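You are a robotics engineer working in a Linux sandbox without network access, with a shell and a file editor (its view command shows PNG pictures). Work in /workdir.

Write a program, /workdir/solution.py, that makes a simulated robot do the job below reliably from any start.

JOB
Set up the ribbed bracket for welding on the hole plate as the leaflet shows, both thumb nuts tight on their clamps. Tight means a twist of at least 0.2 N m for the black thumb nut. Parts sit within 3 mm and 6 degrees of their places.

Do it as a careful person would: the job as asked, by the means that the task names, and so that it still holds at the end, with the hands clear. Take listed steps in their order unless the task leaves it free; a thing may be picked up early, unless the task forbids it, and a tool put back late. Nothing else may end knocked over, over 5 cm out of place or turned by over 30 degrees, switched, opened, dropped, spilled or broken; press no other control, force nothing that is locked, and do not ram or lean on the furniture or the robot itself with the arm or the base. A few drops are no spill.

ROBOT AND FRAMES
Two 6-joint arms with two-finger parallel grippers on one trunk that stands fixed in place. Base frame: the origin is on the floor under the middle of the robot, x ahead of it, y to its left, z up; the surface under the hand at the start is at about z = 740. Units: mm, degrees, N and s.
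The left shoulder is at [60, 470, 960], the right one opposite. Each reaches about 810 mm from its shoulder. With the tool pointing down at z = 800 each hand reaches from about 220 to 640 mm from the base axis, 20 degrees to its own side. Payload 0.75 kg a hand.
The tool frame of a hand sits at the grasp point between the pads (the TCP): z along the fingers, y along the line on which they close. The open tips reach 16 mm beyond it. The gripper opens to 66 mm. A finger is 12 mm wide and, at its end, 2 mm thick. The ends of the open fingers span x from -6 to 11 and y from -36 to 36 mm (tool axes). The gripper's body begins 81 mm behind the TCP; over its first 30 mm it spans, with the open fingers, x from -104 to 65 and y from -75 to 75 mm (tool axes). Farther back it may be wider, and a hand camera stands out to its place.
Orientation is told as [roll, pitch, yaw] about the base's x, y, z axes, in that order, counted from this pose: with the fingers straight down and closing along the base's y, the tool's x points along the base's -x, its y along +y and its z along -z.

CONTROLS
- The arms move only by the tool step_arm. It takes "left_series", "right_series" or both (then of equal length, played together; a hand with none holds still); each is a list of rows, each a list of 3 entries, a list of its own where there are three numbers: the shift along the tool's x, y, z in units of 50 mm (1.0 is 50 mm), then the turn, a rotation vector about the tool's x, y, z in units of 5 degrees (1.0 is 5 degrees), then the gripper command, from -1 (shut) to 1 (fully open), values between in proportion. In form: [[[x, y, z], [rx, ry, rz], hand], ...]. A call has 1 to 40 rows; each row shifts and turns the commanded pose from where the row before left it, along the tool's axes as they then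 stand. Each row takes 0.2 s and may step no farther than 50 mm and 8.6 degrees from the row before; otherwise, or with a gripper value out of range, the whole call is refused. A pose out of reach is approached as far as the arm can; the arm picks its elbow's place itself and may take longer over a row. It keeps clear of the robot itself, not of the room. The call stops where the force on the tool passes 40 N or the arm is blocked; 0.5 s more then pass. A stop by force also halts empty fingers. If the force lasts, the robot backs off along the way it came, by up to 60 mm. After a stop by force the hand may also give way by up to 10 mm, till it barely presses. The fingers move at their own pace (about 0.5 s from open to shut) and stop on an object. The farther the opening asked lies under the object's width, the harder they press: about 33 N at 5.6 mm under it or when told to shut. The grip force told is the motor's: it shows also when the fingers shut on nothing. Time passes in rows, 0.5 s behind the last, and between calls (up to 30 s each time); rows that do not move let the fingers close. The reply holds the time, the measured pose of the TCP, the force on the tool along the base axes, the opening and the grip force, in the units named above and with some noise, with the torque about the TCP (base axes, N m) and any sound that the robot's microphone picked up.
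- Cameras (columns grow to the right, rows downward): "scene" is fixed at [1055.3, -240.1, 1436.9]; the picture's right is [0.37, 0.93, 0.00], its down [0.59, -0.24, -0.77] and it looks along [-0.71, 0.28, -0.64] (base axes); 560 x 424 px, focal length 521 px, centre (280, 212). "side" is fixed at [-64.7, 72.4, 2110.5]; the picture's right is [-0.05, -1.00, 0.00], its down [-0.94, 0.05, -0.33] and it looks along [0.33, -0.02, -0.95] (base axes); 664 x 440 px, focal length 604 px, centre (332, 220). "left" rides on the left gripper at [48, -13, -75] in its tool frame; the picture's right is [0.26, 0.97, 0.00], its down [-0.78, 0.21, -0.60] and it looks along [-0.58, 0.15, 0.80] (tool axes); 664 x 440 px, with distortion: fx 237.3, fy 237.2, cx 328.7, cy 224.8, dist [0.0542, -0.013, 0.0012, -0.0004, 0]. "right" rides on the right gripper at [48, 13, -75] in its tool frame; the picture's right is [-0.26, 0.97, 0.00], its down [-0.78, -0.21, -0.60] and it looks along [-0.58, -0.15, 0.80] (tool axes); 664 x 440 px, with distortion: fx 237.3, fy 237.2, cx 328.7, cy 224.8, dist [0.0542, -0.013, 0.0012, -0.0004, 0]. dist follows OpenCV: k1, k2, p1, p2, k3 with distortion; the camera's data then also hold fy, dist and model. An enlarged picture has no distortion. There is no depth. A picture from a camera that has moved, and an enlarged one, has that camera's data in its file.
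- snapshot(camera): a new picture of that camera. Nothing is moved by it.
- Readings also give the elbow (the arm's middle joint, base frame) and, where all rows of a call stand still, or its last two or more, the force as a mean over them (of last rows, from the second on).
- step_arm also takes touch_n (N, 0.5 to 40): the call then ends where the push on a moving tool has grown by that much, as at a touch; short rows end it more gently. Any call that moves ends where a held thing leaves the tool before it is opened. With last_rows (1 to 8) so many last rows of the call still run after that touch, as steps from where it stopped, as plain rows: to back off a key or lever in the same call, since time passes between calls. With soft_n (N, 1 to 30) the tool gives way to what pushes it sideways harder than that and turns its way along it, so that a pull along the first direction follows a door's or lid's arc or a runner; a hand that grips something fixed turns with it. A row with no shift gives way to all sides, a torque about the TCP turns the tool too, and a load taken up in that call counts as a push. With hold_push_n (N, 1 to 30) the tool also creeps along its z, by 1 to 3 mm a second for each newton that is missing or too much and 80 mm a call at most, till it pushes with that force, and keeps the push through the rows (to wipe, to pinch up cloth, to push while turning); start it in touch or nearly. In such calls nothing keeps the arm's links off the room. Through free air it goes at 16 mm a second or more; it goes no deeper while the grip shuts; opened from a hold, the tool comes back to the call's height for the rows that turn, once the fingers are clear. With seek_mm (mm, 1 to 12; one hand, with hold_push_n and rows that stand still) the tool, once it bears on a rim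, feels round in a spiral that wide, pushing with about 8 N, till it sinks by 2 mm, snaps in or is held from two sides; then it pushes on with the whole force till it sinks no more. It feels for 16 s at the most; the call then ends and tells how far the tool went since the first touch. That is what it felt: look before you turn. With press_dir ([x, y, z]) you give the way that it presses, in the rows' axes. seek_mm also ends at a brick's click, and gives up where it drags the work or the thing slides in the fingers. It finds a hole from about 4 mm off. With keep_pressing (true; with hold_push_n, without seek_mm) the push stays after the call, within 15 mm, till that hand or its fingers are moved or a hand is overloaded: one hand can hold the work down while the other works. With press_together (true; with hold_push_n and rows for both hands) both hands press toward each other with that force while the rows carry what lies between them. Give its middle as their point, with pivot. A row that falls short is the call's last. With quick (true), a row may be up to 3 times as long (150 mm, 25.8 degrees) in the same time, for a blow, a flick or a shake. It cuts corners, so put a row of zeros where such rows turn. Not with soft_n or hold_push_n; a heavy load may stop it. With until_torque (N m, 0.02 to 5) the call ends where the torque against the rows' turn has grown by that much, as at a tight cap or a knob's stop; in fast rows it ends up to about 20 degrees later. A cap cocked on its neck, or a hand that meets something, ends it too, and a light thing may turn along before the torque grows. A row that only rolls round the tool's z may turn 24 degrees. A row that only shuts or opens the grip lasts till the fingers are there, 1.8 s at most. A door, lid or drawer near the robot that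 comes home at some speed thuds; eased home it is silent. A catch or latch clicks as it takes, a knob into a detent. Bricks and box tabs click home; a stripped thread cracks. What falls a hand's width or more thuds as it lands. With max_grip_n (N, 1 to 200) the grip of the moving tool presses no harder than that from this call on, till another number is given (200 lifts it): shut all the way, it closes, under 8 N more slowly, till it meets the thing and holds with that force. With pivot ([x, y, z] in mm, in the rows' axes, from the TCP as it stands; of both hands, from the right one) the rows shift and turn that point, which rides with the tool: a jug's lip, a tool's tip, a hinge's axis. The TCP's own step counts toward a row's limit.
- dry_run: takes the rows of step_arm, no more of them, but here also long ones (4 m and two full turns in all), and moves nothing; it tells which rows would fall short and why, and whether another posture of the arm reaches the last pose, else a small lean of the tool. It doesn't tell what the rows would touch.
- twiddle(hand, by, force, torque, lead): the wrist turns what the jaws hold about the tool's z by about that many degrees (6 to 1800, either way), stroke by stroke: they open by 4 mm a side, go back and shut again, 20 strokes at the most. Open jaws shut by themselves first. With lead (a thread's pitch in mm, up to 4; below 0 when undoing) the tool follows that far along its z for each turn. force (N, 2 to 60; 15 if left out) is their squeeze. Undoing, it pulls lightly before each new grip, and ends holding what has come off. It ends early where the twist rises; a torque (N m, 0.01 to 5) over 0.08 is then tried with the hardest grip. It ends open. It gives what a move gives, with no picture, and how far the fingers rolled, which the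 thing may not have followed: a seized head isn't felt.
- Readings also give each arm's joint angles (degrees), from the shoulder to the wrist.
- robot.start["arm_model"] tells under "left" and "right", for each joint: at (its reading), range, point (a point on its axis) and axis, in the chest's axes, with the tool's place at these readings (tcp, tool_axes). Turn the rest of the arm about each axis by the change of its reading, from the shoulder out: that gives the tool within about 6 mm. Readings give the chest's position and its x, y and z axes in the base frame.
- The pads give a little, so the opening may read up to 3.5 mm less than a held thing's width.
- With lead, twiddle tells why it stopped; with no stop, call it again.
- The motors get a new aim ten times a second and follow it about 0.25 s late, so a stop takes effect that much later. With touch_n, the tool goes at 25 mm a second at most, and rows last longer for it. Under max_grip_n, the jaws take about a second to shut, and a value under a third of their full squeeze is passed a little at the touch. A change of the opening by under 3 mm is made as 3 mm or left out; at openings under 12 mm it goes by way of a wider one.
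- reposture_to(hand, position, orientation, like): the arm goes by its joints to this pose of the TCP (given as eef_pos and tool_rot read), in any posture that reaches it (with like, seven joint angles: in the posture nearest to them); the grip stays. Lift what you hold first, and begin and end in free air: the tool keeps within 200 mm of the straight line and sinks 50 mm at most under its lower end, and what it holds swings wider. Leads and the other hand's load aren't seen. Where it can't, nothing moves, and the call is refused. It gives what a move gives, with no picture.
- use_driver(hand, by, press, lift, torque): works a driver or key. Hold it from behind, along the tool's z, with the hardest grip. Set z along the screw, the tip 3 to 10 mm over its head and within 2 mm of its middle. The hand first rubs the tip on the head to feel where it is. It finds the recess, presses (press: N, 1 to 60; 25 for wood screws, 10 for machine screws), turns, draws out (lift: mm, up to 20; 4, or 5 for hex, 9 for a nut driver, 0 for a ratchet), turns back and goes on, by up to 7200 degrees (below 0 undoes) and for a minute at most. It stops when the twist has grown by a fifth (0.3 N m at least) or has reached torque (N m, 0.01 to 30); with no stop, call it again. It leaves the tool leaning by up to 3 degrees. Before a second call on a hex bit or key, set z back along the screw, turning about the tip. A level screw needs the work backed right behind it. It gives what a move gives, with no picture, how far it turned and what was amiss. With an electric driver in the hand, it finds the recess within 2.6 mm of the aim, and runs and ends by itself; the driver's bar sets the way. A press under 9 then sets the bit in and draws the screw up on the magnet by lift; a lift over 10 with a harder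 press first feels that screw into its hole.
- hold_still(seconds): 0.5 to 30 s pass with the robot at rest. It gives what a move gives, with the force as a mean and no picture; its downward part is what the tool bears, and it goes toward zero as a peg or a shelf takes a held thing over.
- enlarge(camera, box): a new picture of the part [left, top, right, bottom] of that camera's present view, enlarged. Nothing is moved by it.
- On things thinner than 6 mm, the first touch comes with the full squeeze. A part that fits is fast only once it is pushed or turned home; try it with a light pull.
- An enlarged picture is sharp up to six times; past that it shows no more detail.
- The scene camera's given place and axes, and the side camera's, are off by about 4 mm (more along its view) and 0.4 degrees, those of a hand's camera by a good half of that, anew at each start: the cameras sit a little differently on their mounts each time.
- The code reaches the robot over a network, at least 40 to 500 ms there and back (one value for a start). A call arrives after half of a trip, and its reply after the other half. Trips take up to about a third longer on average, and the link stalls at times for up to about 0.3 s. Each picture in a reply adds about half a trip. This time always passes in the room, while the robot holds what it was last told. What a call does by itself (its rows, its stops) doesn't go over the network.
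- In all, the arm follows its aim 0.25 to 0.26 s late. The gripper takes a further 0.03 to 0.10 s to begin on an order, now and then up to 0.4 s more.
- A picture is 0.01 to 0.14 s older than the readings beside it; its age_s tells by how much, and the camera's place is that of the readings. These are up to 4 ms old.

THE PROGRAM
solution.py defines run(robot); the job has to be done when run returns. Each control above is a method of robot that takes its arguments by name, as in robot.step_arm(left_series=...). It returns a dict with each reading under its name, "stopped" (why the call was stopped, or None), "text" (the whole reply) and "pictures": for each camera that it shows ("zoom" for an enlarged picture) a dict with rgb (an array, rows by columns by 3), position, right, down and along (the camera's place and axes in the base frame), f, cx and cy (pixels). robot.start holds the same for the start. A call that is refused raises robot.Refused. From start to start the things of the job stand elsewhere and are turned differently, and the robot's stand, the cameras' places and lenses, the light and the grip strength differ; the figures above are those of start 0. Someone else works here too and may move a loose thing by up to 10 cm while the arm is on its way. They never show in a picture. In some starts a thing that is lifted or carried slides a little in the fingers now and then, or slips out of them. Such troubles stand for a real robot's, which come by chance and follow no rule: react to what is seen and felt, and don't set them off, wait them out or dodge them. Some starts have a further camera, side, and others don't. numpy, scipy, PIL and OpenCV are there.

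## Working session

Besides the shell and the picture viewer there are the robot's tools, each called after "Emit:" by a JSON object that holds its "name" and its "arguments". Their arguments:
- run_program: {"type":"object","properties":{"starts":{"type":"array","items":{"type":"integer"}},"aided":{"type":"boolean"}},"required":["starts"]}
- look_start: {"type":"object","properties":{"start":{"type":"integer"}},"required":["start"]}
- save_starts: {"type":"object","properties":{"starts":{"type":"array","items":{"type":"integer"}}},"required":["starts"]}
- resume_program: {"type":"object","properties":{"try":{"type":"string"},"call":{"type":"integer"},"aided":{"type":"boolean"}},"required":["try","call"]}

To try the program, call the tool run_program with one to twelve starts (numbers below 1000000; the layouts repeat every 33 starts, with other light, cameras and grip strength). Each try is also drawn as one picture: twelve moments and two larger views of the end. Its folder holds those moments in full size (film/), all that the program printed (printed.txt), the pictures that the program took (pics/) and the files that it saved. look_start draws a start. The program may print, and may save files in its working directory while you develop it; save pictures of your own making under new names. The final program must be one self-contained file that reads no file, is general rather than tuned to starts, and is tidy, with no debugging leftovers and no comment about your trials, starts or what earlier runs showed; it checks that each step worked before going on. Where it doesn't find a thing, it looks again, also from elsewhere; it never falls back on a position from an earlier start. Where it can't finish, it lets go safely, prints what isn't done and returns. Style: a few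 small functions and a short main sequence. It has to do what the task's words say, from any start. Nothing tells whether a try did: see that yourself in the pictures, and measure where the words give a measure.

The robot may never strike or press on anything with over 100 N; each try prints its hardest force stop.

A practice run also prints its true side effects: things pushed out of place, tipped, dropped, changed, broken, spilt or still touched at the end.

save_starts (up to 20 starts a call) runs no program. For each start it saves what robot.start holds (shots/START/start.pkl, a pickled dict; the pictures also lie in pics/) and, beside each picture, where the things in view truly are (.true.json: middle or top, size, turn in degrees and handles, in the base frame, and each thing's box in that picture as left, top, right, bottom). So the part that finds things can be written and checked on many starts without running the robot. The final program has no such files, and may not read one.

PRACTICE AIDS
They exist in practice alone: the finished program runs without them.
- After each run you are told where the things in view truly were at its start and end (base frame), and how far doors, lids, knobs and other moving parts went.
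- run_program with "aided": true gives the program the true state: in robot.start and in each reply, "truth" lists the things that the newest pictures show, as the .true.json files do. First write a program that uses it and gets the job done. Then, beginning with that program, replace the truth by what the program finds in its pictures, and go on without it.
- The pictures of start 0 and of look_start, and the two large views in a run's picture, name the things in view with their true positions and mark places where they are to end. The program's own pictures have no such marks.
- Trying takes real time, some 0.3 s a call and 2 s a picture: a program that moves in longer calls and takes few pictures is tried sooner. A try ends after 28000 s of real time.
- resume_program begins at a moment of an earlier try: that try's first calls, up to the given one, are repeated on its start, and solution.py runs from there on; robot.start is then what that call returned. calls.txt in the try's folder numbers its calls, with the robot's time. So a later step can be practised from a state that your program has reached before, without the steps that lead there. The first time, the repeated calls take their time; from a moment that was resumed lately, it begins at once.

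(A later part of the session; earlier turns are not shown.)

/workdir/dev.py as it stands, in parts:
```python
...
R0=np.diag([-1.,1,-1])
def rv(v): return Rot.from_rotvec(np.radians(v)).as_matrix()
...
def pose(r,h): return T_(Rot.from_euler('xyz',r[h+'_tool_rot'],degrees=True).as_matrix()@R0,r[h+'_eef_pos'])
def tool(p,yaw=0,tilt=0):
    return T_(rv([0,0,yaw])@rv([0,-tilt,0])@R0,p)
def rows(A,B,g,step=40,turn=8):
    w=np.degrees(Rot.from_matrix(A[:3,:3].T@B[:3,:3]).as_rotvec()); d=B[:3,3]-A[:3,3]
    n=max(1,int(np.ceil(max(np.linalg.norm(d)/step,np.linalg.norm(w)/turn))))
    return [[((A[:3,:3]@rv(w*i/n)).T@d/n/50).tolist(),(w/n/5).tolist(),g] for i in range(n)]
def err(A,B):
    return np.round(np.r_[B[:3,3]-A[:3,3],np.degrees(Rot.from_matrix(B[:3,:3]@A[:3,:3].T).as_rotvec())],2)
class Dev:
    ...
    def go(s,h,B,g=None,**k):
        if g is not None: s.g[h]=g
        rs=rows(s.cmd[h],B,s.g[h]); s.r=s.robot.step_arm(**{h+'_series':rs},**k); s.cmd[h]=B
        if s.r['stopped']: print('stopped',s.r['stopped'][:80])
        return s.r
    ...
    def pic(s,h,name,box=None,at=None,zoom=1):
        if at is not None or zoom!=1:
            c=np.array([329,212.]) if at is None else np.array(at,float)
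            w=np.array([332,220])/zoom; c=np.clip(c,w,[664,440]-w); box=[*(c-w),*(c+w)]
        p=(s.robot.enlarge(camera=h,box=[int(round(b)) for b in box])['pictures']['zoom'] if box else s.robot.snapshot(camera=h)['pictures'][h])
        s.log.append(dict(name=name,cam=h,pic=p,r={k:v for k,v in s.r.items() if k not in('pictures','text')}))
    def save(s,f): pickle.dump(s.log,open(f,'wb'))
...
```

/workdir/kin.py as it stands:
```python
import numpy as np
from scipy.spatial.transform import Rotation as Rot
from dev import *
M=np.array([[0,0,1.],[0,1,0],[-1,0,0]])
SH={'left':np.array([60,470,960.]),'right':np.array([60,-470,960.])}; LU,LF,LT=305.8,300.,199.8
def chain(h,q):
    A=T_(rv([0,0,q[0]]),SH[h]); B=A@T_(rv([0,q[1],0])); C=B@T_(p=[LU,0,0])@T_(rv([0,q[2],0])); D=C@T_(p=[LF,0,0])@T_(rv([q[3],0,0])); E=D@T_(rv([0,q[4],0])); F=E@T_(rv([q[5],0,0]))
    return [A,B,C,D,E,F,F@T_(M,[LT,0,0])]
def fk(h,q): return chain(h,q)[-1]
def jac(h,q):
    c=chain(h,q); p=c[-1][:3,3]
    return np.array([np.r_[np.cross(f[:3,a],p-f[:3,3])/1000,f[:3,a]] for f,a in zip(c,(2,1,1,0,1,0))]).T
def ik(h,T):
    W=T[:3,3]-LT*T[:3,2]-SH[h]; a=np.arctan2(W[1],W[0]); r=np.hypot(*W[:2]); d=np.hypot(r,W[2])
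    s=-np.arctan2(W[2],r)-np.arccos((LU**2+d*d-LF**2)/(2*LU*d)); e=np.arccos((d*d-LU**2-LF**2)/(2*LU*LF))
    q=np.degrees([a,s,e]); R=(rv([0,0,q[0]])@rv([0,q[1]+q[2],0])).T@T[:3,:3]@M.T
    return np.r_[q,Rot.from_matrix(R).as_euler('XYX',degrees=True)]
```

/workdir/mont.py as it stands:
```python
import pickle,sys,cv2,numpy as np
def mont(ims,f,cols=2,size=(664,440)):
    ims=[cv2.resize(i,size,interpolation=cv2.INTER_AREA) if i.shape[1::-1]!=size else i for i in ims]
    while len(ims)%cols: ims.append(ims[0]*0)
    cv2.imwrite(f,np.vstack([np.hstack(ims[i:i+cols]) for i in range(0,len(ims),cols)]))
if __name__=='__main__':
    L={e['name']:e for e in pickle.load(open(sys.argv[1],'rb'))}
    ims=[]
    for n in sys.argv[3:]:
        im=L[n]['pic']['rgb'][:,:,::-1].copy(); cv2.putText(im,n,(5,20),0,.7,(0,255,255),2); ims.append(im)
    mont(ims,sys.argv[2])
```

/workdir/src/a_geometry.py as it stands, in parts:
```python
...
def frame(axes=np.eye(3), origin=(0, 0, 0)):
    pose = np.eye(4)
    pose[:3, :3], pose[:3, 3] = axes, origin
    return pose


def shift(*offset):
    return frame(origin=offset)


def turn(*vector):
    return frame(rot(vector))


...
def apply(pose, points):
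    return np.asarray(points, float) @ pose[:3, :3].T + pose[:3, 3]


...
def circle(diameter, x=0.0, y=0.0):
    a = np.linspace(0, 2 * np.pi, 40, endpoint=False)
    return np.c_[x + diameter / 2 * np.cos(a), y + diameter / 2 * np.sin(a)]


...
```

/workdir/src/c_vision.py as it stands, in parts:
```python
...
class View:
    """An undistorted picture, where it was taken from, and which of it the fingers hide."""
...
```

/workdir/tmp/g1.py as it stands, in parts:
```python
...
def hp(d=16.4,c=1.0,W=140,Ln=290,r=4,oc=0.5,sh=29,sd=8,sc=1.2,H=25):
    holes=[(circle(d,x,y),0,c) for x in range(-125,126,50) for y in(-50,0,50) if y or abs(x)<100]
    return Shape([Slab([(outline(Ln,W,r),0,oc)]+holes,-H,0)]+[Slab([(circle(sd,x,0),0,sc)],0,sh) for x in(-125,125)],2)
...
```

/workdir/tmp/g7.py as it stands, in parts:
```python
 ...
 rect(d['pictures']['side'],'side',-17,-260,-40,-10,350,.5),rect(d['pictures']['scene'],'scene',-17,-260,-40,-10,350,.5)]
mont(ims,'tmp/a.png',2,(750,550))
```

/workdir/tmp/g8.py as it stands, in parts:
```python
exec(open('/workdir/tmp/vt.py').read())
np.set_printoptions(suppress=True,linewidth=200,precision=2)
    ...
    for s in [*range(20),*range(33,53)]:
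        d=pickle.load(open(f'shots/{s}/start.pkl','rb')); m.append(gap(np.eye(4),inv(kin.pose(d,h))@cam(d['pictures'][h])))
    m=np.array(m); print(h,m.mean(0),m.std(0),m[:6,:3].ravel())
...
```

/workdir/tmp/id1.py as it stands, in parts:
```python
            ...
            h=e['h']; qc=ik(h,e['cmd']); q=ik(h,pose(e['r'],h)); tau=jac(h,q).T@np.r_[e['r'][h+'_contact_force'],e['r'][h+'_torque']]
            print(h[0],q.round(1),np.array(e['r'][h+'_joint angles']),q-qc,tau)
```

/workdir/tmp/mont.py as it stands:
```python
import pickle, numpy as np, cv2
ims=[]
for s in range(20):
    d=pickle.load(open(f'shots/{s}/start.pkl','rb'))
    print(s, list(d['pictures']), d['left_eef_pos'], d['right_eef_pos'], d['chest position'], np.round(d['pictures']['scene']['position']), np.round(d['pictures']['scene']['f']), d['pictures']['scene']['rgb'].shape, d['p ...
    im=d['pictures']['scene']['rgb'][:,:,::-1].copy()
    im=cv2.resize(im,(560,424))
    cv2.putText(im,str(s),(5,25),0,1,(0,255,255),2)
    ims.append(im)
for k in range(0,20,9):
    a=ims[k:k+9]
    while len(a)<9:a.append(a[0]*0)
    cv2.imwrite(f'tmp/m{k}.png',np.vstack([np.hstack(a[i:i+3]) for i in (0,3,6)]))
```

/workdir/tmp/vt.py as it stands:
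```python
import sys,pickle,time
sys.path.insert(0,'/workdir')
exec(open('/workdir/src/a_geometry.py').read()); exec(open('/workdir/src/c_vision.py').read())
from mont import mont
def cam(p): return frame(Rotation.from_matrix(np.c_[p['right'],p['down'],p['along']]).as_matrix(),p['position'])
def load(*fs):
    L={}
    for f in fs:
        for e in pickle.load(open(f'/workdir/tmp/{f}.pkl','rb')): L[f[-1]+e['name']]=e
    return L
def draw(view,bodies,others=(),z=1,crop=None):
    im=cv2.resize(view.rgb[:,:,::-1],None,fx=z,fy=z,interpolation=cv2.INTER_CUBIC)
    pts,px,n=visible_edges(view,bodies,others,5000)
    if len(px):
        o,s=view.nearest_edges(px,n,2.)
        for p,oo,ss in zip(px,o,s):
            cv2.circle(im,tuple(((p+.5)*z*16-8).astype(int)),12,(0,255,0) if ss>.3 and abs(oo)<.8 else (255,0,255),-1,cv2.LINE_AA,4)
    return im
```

```bash
cd /workdir; cat > solution.py <<'E'
import sys; sys.path.insert(0,'/workdir')
from kin import *
def run(robot):
    d=Dev(robot); rec=[]; H=('left','right')
    for h,B in zip(H,(tool([470,170,860],-60,20),tool([470,-170,860],60,20))):
        d.go(h,B); d.r=robot.reposture_to(hand=h,position=B[:3,3].tolist(),orientation=Rot.from_matrix(B[:3,:3]@R0.T).as_euler('xyz',degrees=True).tolist(),like=d.r[h+'_joint angles'])
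    def play(qs):
        kw={}
        for h in H:
            rs=[]
            for q in qs[h]:
                B=fk(h,q); r=rows(d.cmd[h],B,1,50,8.6); rs+=r; d.cmd[h]=B
            kw[h+'_series']=rs
        d.r=robot.step_arm(**kw); rec.append(dict(cmd=dict(d.cmd),r={k:v for k,v in d.r.items() if k!='pictures'}))
    q0={h:ik(h,d.cmd[h]) for h in H}
    step={'left':np.array([.05,0,0,0,0,0]),'right':np.array([0,-.1,0,0,.1,0])}
    for k in [*range(1,31),*range(29,-1,-1)]: play({h:[q0[h]+step[h]*k] for h in H})
    for k in [30,0]*6: play({h:[q0[h]+step[h]*k]*3 for h in H})
    for k in [4,0]*6: play({h:[q0[h]+step[h]*k]*3 for h in H})
    pickle.dump(rec,open(f'/workdir/tmp/ramp.pkl','wb'))
E
cat > tmp/b2.py <<'E'
exec(open('/workdir/tmp/vt.py').read())
from kin import *
rec=pickle.load(open('tmp/ramp.pkl','rb')); ims=[]
for j in range(6):
  for h in('left','right'):
    qc=np.array([ik(h,e['cmd'][h]) for e in rec]); q=np.array([ik(h,pose(e['r'],h)) for e in rec]); E=(q-qc)[:,j]
    im=np.full((160,700,3),255,np.uint8); m=np.round(E.mean()*5)/5; sc=(300,60,100,100,100,100)[j]
    for g in np.arange(-1.4,1.5,.2): cv2.line(im,(0,int(80-g*sc)),(700,int(80-g*sc)),(220,220,220))
    for x in(29.5,59.5,71.5): cv2.line(im,(int(10+x*8),0),(int(10+x*8),160),(200,200,0))
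    for i,e in enumerate(E): cv2.circle(im,(10+i*8,int(80-(e-m)*sc)),2,(0,0,255),-1)
    cv2.putText(im,f'{h} {j} mid {m}',(5,12),0,.4,0); cv2.line(im,(0,159),(700,159),0); ims.append(im)
mont(ims,'tmp/a.png',2,(700,160))
E
```

```text
(no output)
```

Emit:
{"name": "run_program", "arguments": {"starts": [0], "aided": true}}

```text
start 0: the program ran to its end; ended at 98 s after 88 calls; force stops 0; side effects: none; picture: runs/014_start0/film.png
truly, at the start (base frame, mm): copper backing plate middle [326.0, -276.0, 752.0], turned -93.0 degrees; bracket foot plate middle [429.0, -237.0, 752.0], turned -91.0 degrees; bracket top plate middle [527.0, -256.0, 753.0], turned -91.0 degrees; bracket web middle [420.0, 360.0, 775.0], turned -90.0 degrees; bracket rib middle [498.0, 426.0, 770.0], turned 0.0 degrees; bracket rib middle [498.0, 382.0, 770.0], turned 0.0 degrees; bracket rib middle [498.0, 338.0, 770.0], turned 0.0 degrees; bracket rib middle [498.0, 294.0, 770.0], turned 0.0 degrees; locating pin middle [228.0, 166.0, 766.0], turned -54.0 degrees; weld boss middle [338.0, 347.0, 750.0], turned -36.0 degrees; strap clamp middle [233.0, 288.0, 747.0], turned -76.0 degrees; locating pin middle [301.0, 48.0, 766.0], turned 130.0 degrees; weld boss middle [558.0, 50.0, 750.0], turned 126.0 degrees; strap clamp middle [270.0, 5.0, 747.0], turned 172.0 degrees; black thumb nut middle [363.0, 268.0, 748.0], turned -171.0 degrees; black thumb nut middle [298.0, -61.0, 748.0], turned -66.0 degrees
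truly, at the end (base frame, mm): copper backing plate middle [326.0, -276.0, 752.0], turned -93.0 degrees; bracket foot plate middle [429.0, -237.0, 752.0], turned -91.0 degrees; bracket top plate middle [527.0, -256.0, 753.0], turned -91.0 degrees; bracket web middle [420.0, 360.0, 775.0], turned -90.0 degrees; bracket rib middle [498.0, 426.0, 770.0], turned 0.0 degrees; bracket rib middle [498.0, 382.0, 770.0], turned 0.0 degrees; bracket rib middle [498.0, 338.0, 770.0], turned 0.0 degrees; bracket rib middle [498.0, 294.0, 770.0], turned 0.0 degrees; locating pin middle [228.0, 166.0, 766.0], turned -54.0 degrees; weld boss middle [338.0, 347.0, 750.0], turned -36.0 degrees; strap clamp middle [233.0, 288.0, 747.0], turned -76.0 degrees; locating pin middle [301.0, 48.0, 766.0], turned 130.0 degrees; weld boss middle [558.0, 50.0, 750.0], turned 126.0 degrees; strap clamp middle [270.0, 5.0, 747.0], turned 172.0 degrees; black thumb nut middle [363.0, 268.0, 748.0], turned -171.0 degrees; black thumb nut middle [298.0, -61.0, 748.0], turned -66.0 degrees
```

```bash
cd /workdir; python tmp/b2.py
```

```text
(no output)
```

View /workdir/tmp/a.png

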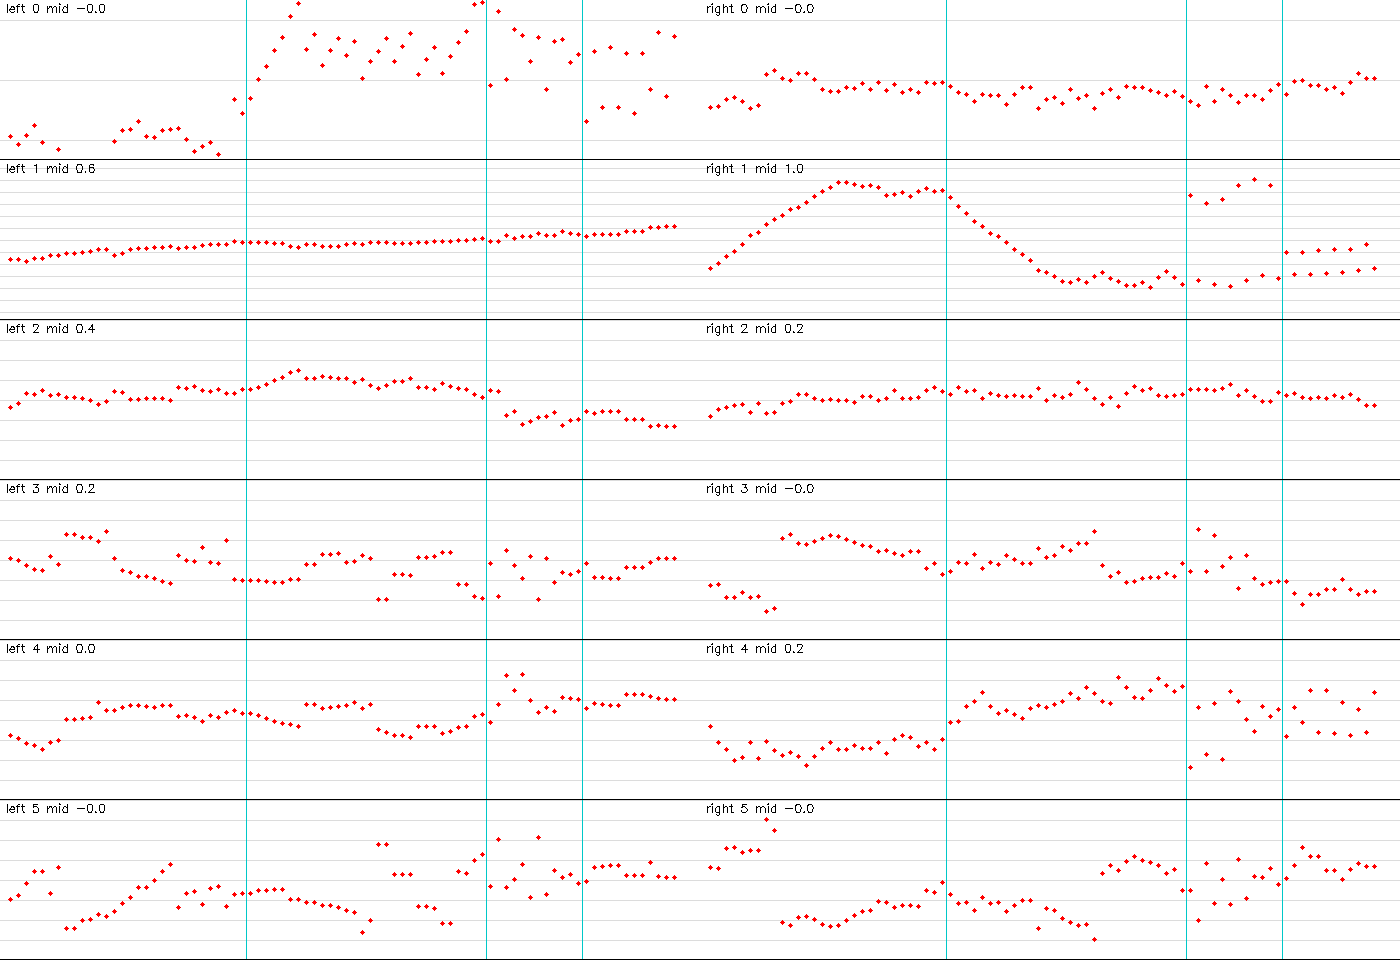

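```bash
cd /workdir; cat > tmp/b3.py <<'E'
exec(open('/workdir/tmp/vt.py').read())
from kin import *
np.set_printoptions(suppress=True,linewidth=250,precision=2)
rec=pickle.load(open('tmp/ramp.pkl','rb')); ims=[]
def qj(r,h):
    a=np.array(r[h+'_joint angles']); s=-1 if h=='left' else 1
    return np.array([s*a[0],a[1]-78.8,a[3]-11.2,s*a[4],a[5],s*a[6]])
for h in('left','right'):
    print(qj(rec[0]['r'],h),ik(h,pose(rec[0]['r'],h)))
    e=np.array([err(fk(h,qj(e['r'],h)),pose(e['r'],h)) for e in rec]); print(e.mean(0),e.std(0))
    el=np.array([np.array(e['r'][h+'_elbow'])-SH[h] for e in rec]); print(np.linalg.norm(el,axis=1).mean(),np.linalg.norm(el,axis=1).std())
for j in range(6):
  for h in('left','right'):
    qc=np.array([ik(h,e['cmd'][h]) for e in rec]); q=np.array([ik(h,pose(e['r'],h)) for e in rec]); E=(q-qc)[:,j]; E2=(np.array([qj(e['r'],h) for e in rec])-qc)[:,j]
    el=np.array([np.array(e['r'][h+'_elbow'])-SH[h] for e in rec]); E3=(np.degrees(np.c_[np.arctan2(el[:,1],el[:,0]),-np.arctan2(el[:,2],np.hypot(el[:,0],el[:,1]))])-qc[:,:2])
    im=np.full((160,700,3),255,np.uint8); m=np.round(E.mean()*5)/5; sc=(200,60,100,100,100,100)[j]
    for g in np.arange(-1.4,1.5,.2): cv2.line(im,(0,int(80-g*sc)),(700,int(80-g*sc)),(220,220,220))
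    for x in(29.5,59.5,71.5): cv2.line(im,(int(10+x*8),0),(int(10+x*8),160),(200,200,0))
    for A,c in((E,(0,0,255)),(E2,(255,0,0)))+(((E3[:,j],(0,160,0)),) if j<2 else ()):
        for i,e in enumerate(A): cv2.circle(im,(10+i*8,int(80-(e-m)*sc)),2,c,-1)
    cv2.putText(im,f'{h} {j} mid {m}',(5,12),0,.4,0); cv2.line(im,(0,159),(700,159),0); ims.append(im)
mont(ims,'tmp/a.png',2,(700,160))
E
python tmp/b3.py
```

```text
[-32.8 -51.7  83.  -13.3  42.   35.9] [-32.79 -51.7   82.99 -13.31  42.04  35.83]
[ 0.18 -0.2   0.05 -0.05 -0.01  0.05] [0.29 0.28 0.33 0.04 0.05 0.05]
305.79011892207404 0.2484774684517467
[ 32.6 -51.6  82.7  13.2  42.4 -35.9] [ 32.56 -51.54  82.7   13.27  42.43 -35.9 ]
[ 0.11  0.17 -0.04  0.04 -0.   -0.04] [0.27 0.21 0.34 0.04 0.06 0.05]
305.7995493631837 0.3421079437776782
```

View /workdir/tmp/a.png

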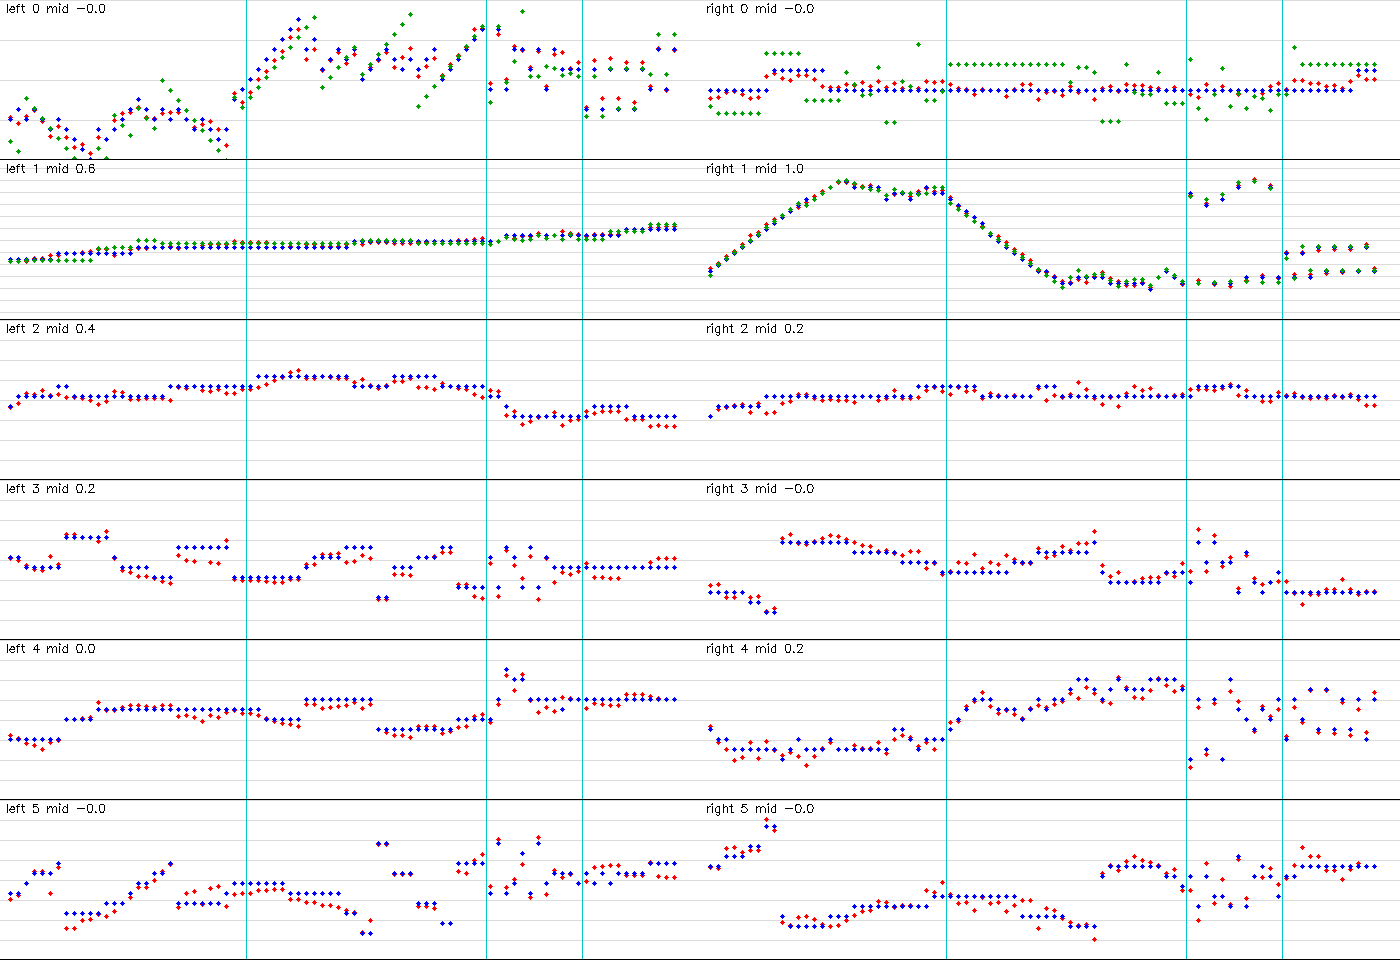

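```bash
cd /workdir; cat > tmp/b4.py <<'E'
exec(open('/workdir/tmp/vt.py').read())
from kin import *
rec=pickle.load(open('tmp/ramp.pkl','rb')); ims=[]
for j in range(6):
  for h in('left','right'):
    A=rv([0,0,-32.8 if h=='left' else 32.8]); E=np.array([np.r_[(x:=err(e['cmd'][h],pose(e['r'],h)))[:3]@A,x[3:]@A] for e in rec])[:,j]
    im=np.full((160,700,3),255,np.uint8); m=np.round(E.mean()*5)/5; sc=(20,20,10,100,100,100)[j]
    for g in np.arange(-8,8)*(1 if j<3 else .2): cv2.line(im,(0,int(80-g*sc)),(700,int(80-g*sc)),(220,220,220))
    for x in(29.5,59.5,71.5): cv2.line(im,(int(10+x*8),0),(int(10+x*8),160),(200,200,0))
    for i,e in enumerate(E): cv2.circle(im,(10+i*8,int(80-(e-m)*sc)),2,(0,0,255),-1)
    cv2.putText(im,f'{h} {["radial","tang","z","rr","rt","rz"][j]} mid {m}',(5,12),0,.4,0); cv2.line(im,(0,159),(700,159),0); ims.append(im)
mont(ims,'tmp/a.png',2,(700,160))
E
python tmp/b4.py
```

```text
(no output)
```

View /workdir/tmp/a.png

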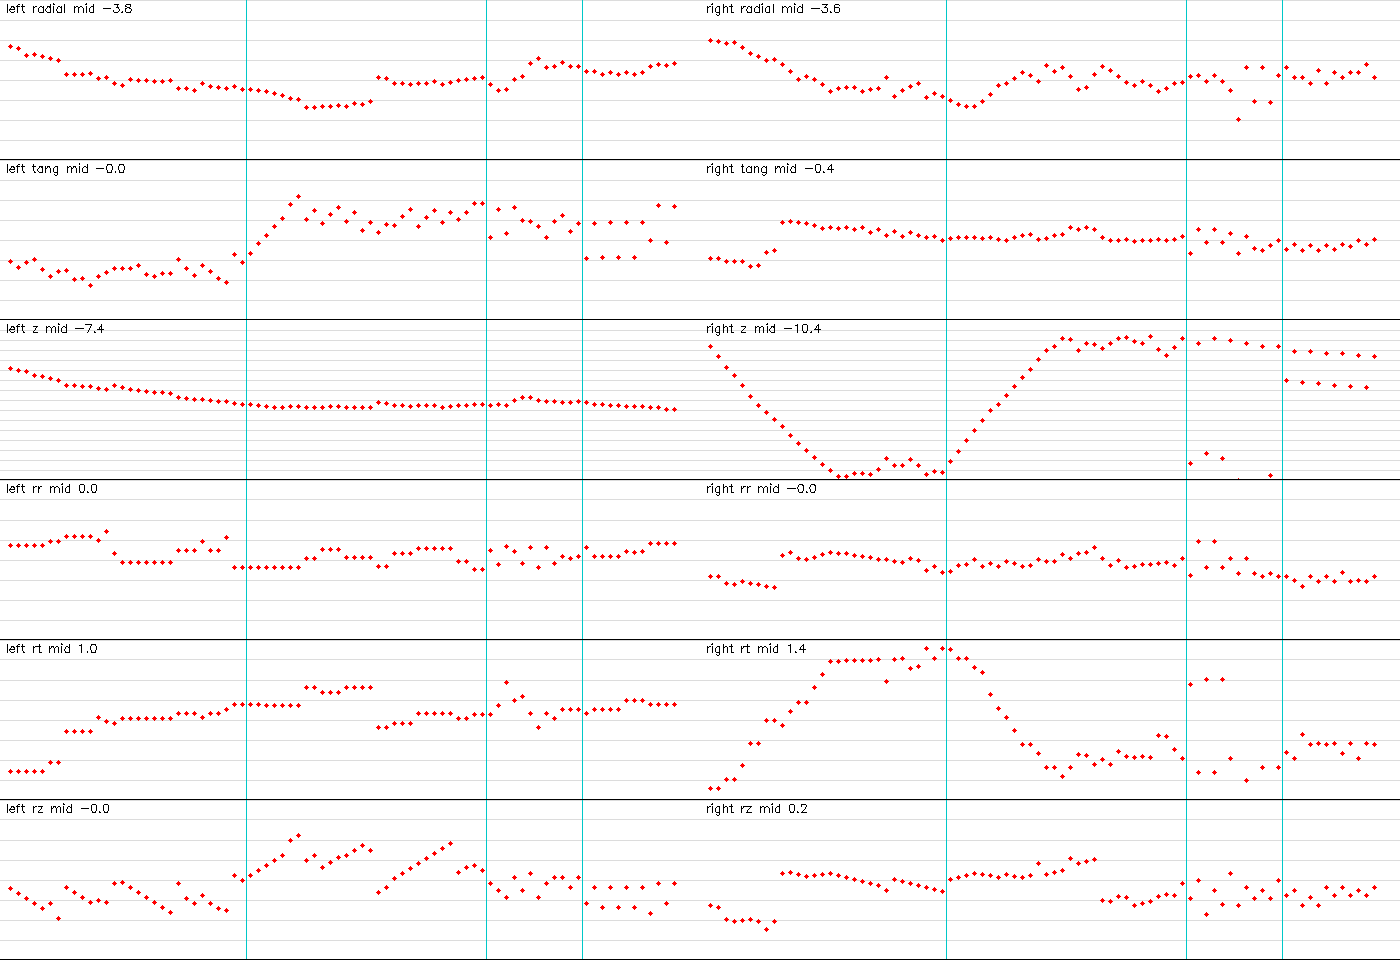

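```bash
cd /workdir; cat > solution.py <<'E'
import sys; sys.path.insert(0,'/workdir')
from kin import *
def run(robot):
    d=Dev(robot); h='left'
    B=tool([470,110,850],-40,0)
    d.go(h,B); d.r=robot.reposture_to(hand=h,position=B[:3,3].tolist(),orientation=Rot.from_matrix(B[:3,:3]@R0.T).as_euler('xyz',degrees=True).tolist(),like=d.r[h+'_joint angles'])
    q0=ik(h,B)
    for k in range(40):
        d.go(h,fk(h,q0+np.array([.05,0,0,0,0,0])*k)); d.pic(h,'r',box=[100,0,564,307]); d.log[-1]['cmd']=d.cmd[h]
    d.save('/workdir/tmp/ramp2.pkl')
E
cat > tmp/b5.py <<'E'
exec(open('/workdir/tmp/g1.py').read().split("if __name__")[0])
import kin
np.set_printoptions(suppress=True,linewidth=200,precision=2)
HP=hp(16.3,1.05,r=5,oc=0,sh=28.6,sc=1.1); F=shift(440,70,765)@turn(0,0,90); h='left'
log=pickle.load(open('tmp/ramp2.pkl','rb')); pose=F; rows_=[]
Mo=frame(rot([-31.16,-24.0,72.42]),[48,-13,-74.6])
for i,e in enumerate(log):
    p=e['pic']; T=kin.pose(e['r'],h)
    fg=[apply(T,[(x,s*y,z) for x,y,z in[(9,33,17),(9,37,17),(-7,33,17),(33,33,-50),(33,56,-50),(-30,33,-60),(20,56,-30)]]) for s in(-1,1)]
    v=View(p,cam(p),fg)
    for s in ([7,7,6,2.5,2.5,3],[2,2,2,.7,.7,.7],[1,1,1,.4,.4,.4])[0 if i==0 else 2:]:
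        f=fit(v,[(HP,pose)],cam(p)[:3,3],np.diag(s)); pose=f.motion@pose
    true=F@inv(pose)@cam(p)@inv(Mo)
    rows_.append([gap(e['cmd'],x) for x in(T,cam(p)@inv(Mo),true)])
R=np.array(rows_); R[:,2]-=(R[:,2]-R[:,0]).mean(0); ims=[]; print(f.score,(R[:,2]-R[:,0]).std(0),(R[:,2]-R[:,1]).std(0),(R[:,1]-R[:,0]).mean(0))
for j in range(6):
    im=np.full((200,500,3),255,np.uint8); m=R[:,0,j].mean(); sc=40 if j<3 else 150
    for g in np.arange(-8,8)*(1 if j<3 else .2): cv2.line(im,(0,int(100-g*sc)),(700,int(100-g*sc)),(220,220,220))
    for k,c in enumerate([(0,0,255),(0,160,0),(255,0,0)]):
        for i,e in enumerate(R[:,k,j]): cv2.circle(im,(10+i*12,int(100-(e-m)*sc)),2,c,-1)
    cv2.line(im,(0,199),(700,199),0); ims.append(im)
mont(ims,'tmp/a.png',3,(500,200))
E
```

```text
(no output)
```

Emit:
{"name": "run_program", "arguments": {"starts": [0], "aided": true}}

```text
start 0: the program ran to its end; ended at 58 s after 82 calls; force stops 0; side effects: none; picture: runs/015_start0/film.png
truly, at the start (base frame, mm): copper backing plate middle [326.0, -276.0, 752.0], turned -93.0 degrees; bracket foot plate middle [429.0, -237.0, 752.0], turned -91.0 degrees; bracket top plate middle [527.0, -256.0, 753.0], turned -91.0 degrees; bracket web middle [420.0, 360.0, 775.0], turned -90.0 degrees; bracket rib middle [498.0, 426.0, 770.0], turned 0.0 degrees; bracket rib middle [498.0, 382.0, 770.0], turned 0.0 degrees; bracket rib middle [498.0, 338.0, 770.0], turned 0.0 degrees; bracket rib middle [498.0, 294.0, 770.0], turned 0.0 degrees; locating pin middle [228.0, 166.0, 766.0], turned -54.0 degrees; weld boss middle [338.0, 347.0, 750.0], turned -36.0 degrees; strap clamp middle [233.0, 288.0, 747.0], turned -76.0 degrees; locating pin middle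 [301.0, 48.0, 766.0], turned 130.0 degrees; weld boss middle [558.0, 50.0, 750.0], turned 126.0 degrees; strap clamp middle [270.0, 5.0, 747.0], turned 172.0 degrees; black thumb nut middle [363.0, 268.0, 748.0], turned -171.0 degrees; black thumb nut middle [298.0, -61.0, 748.0], turned -66.0 degrees
truly, at the end (base frame, mm): copper backing plate middle [326.0, -276.0, 752.0], turned -93.0 degrees; bracket foot plate middle [429.0, -237.0, 752.0], turned -91.0 degrees; bracket top plate middle [527.0, -256.0, 753.0], turned -91.0 degrees; bracket web middle [420.0, 360.0, 775.0], turned -90.0 degrees; bracket rib middle [498.0, 426.0, 770.0], turned 0.0 degrees; bracket rib middle [498.0, 382.0, 770.0], turned 0.0 degrees; bracket rib middle [498.0, 338.0, 770.0], turned 0.0 degrees; bracket rib middle [498.0, 294.0, 770.0], turned 0.0 degrees; locating pin middle [228.0, 166.0, 766.0], turned -54.0 degrees; weld boss middle [338.0, 347.0, 750.0], turned -36.0 degrees; strap clamp middle [233.0, 288.0, 747.0], turned -76.0 degrees; locating pin middle [301.0, 48.0, 766.0], turned 130.0 degrees; weld boss middle [558.0, 50.0, 750.0], turned 126.0 degrees; strap clamp middle [270.0, 5.0, 747.0], turned 172.0 degrees; black thumb nut middle [363.0, 268.0, 748.0], turned -171.0 degrees; black thumb nut middle [298.0, -61.0, 748.0], turned -66.0 degrees
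```

```bash
cd /workdir; python tmp/b5.py
```

```text
0.7474333621164841 [0.14 0.12 0.1  0.02 0.04 0.03] [0.11 0.1  0.1  0.02 0.03 0.01] [-0.   -0.83 -0.12 -0.04  0.   -0.01]
```

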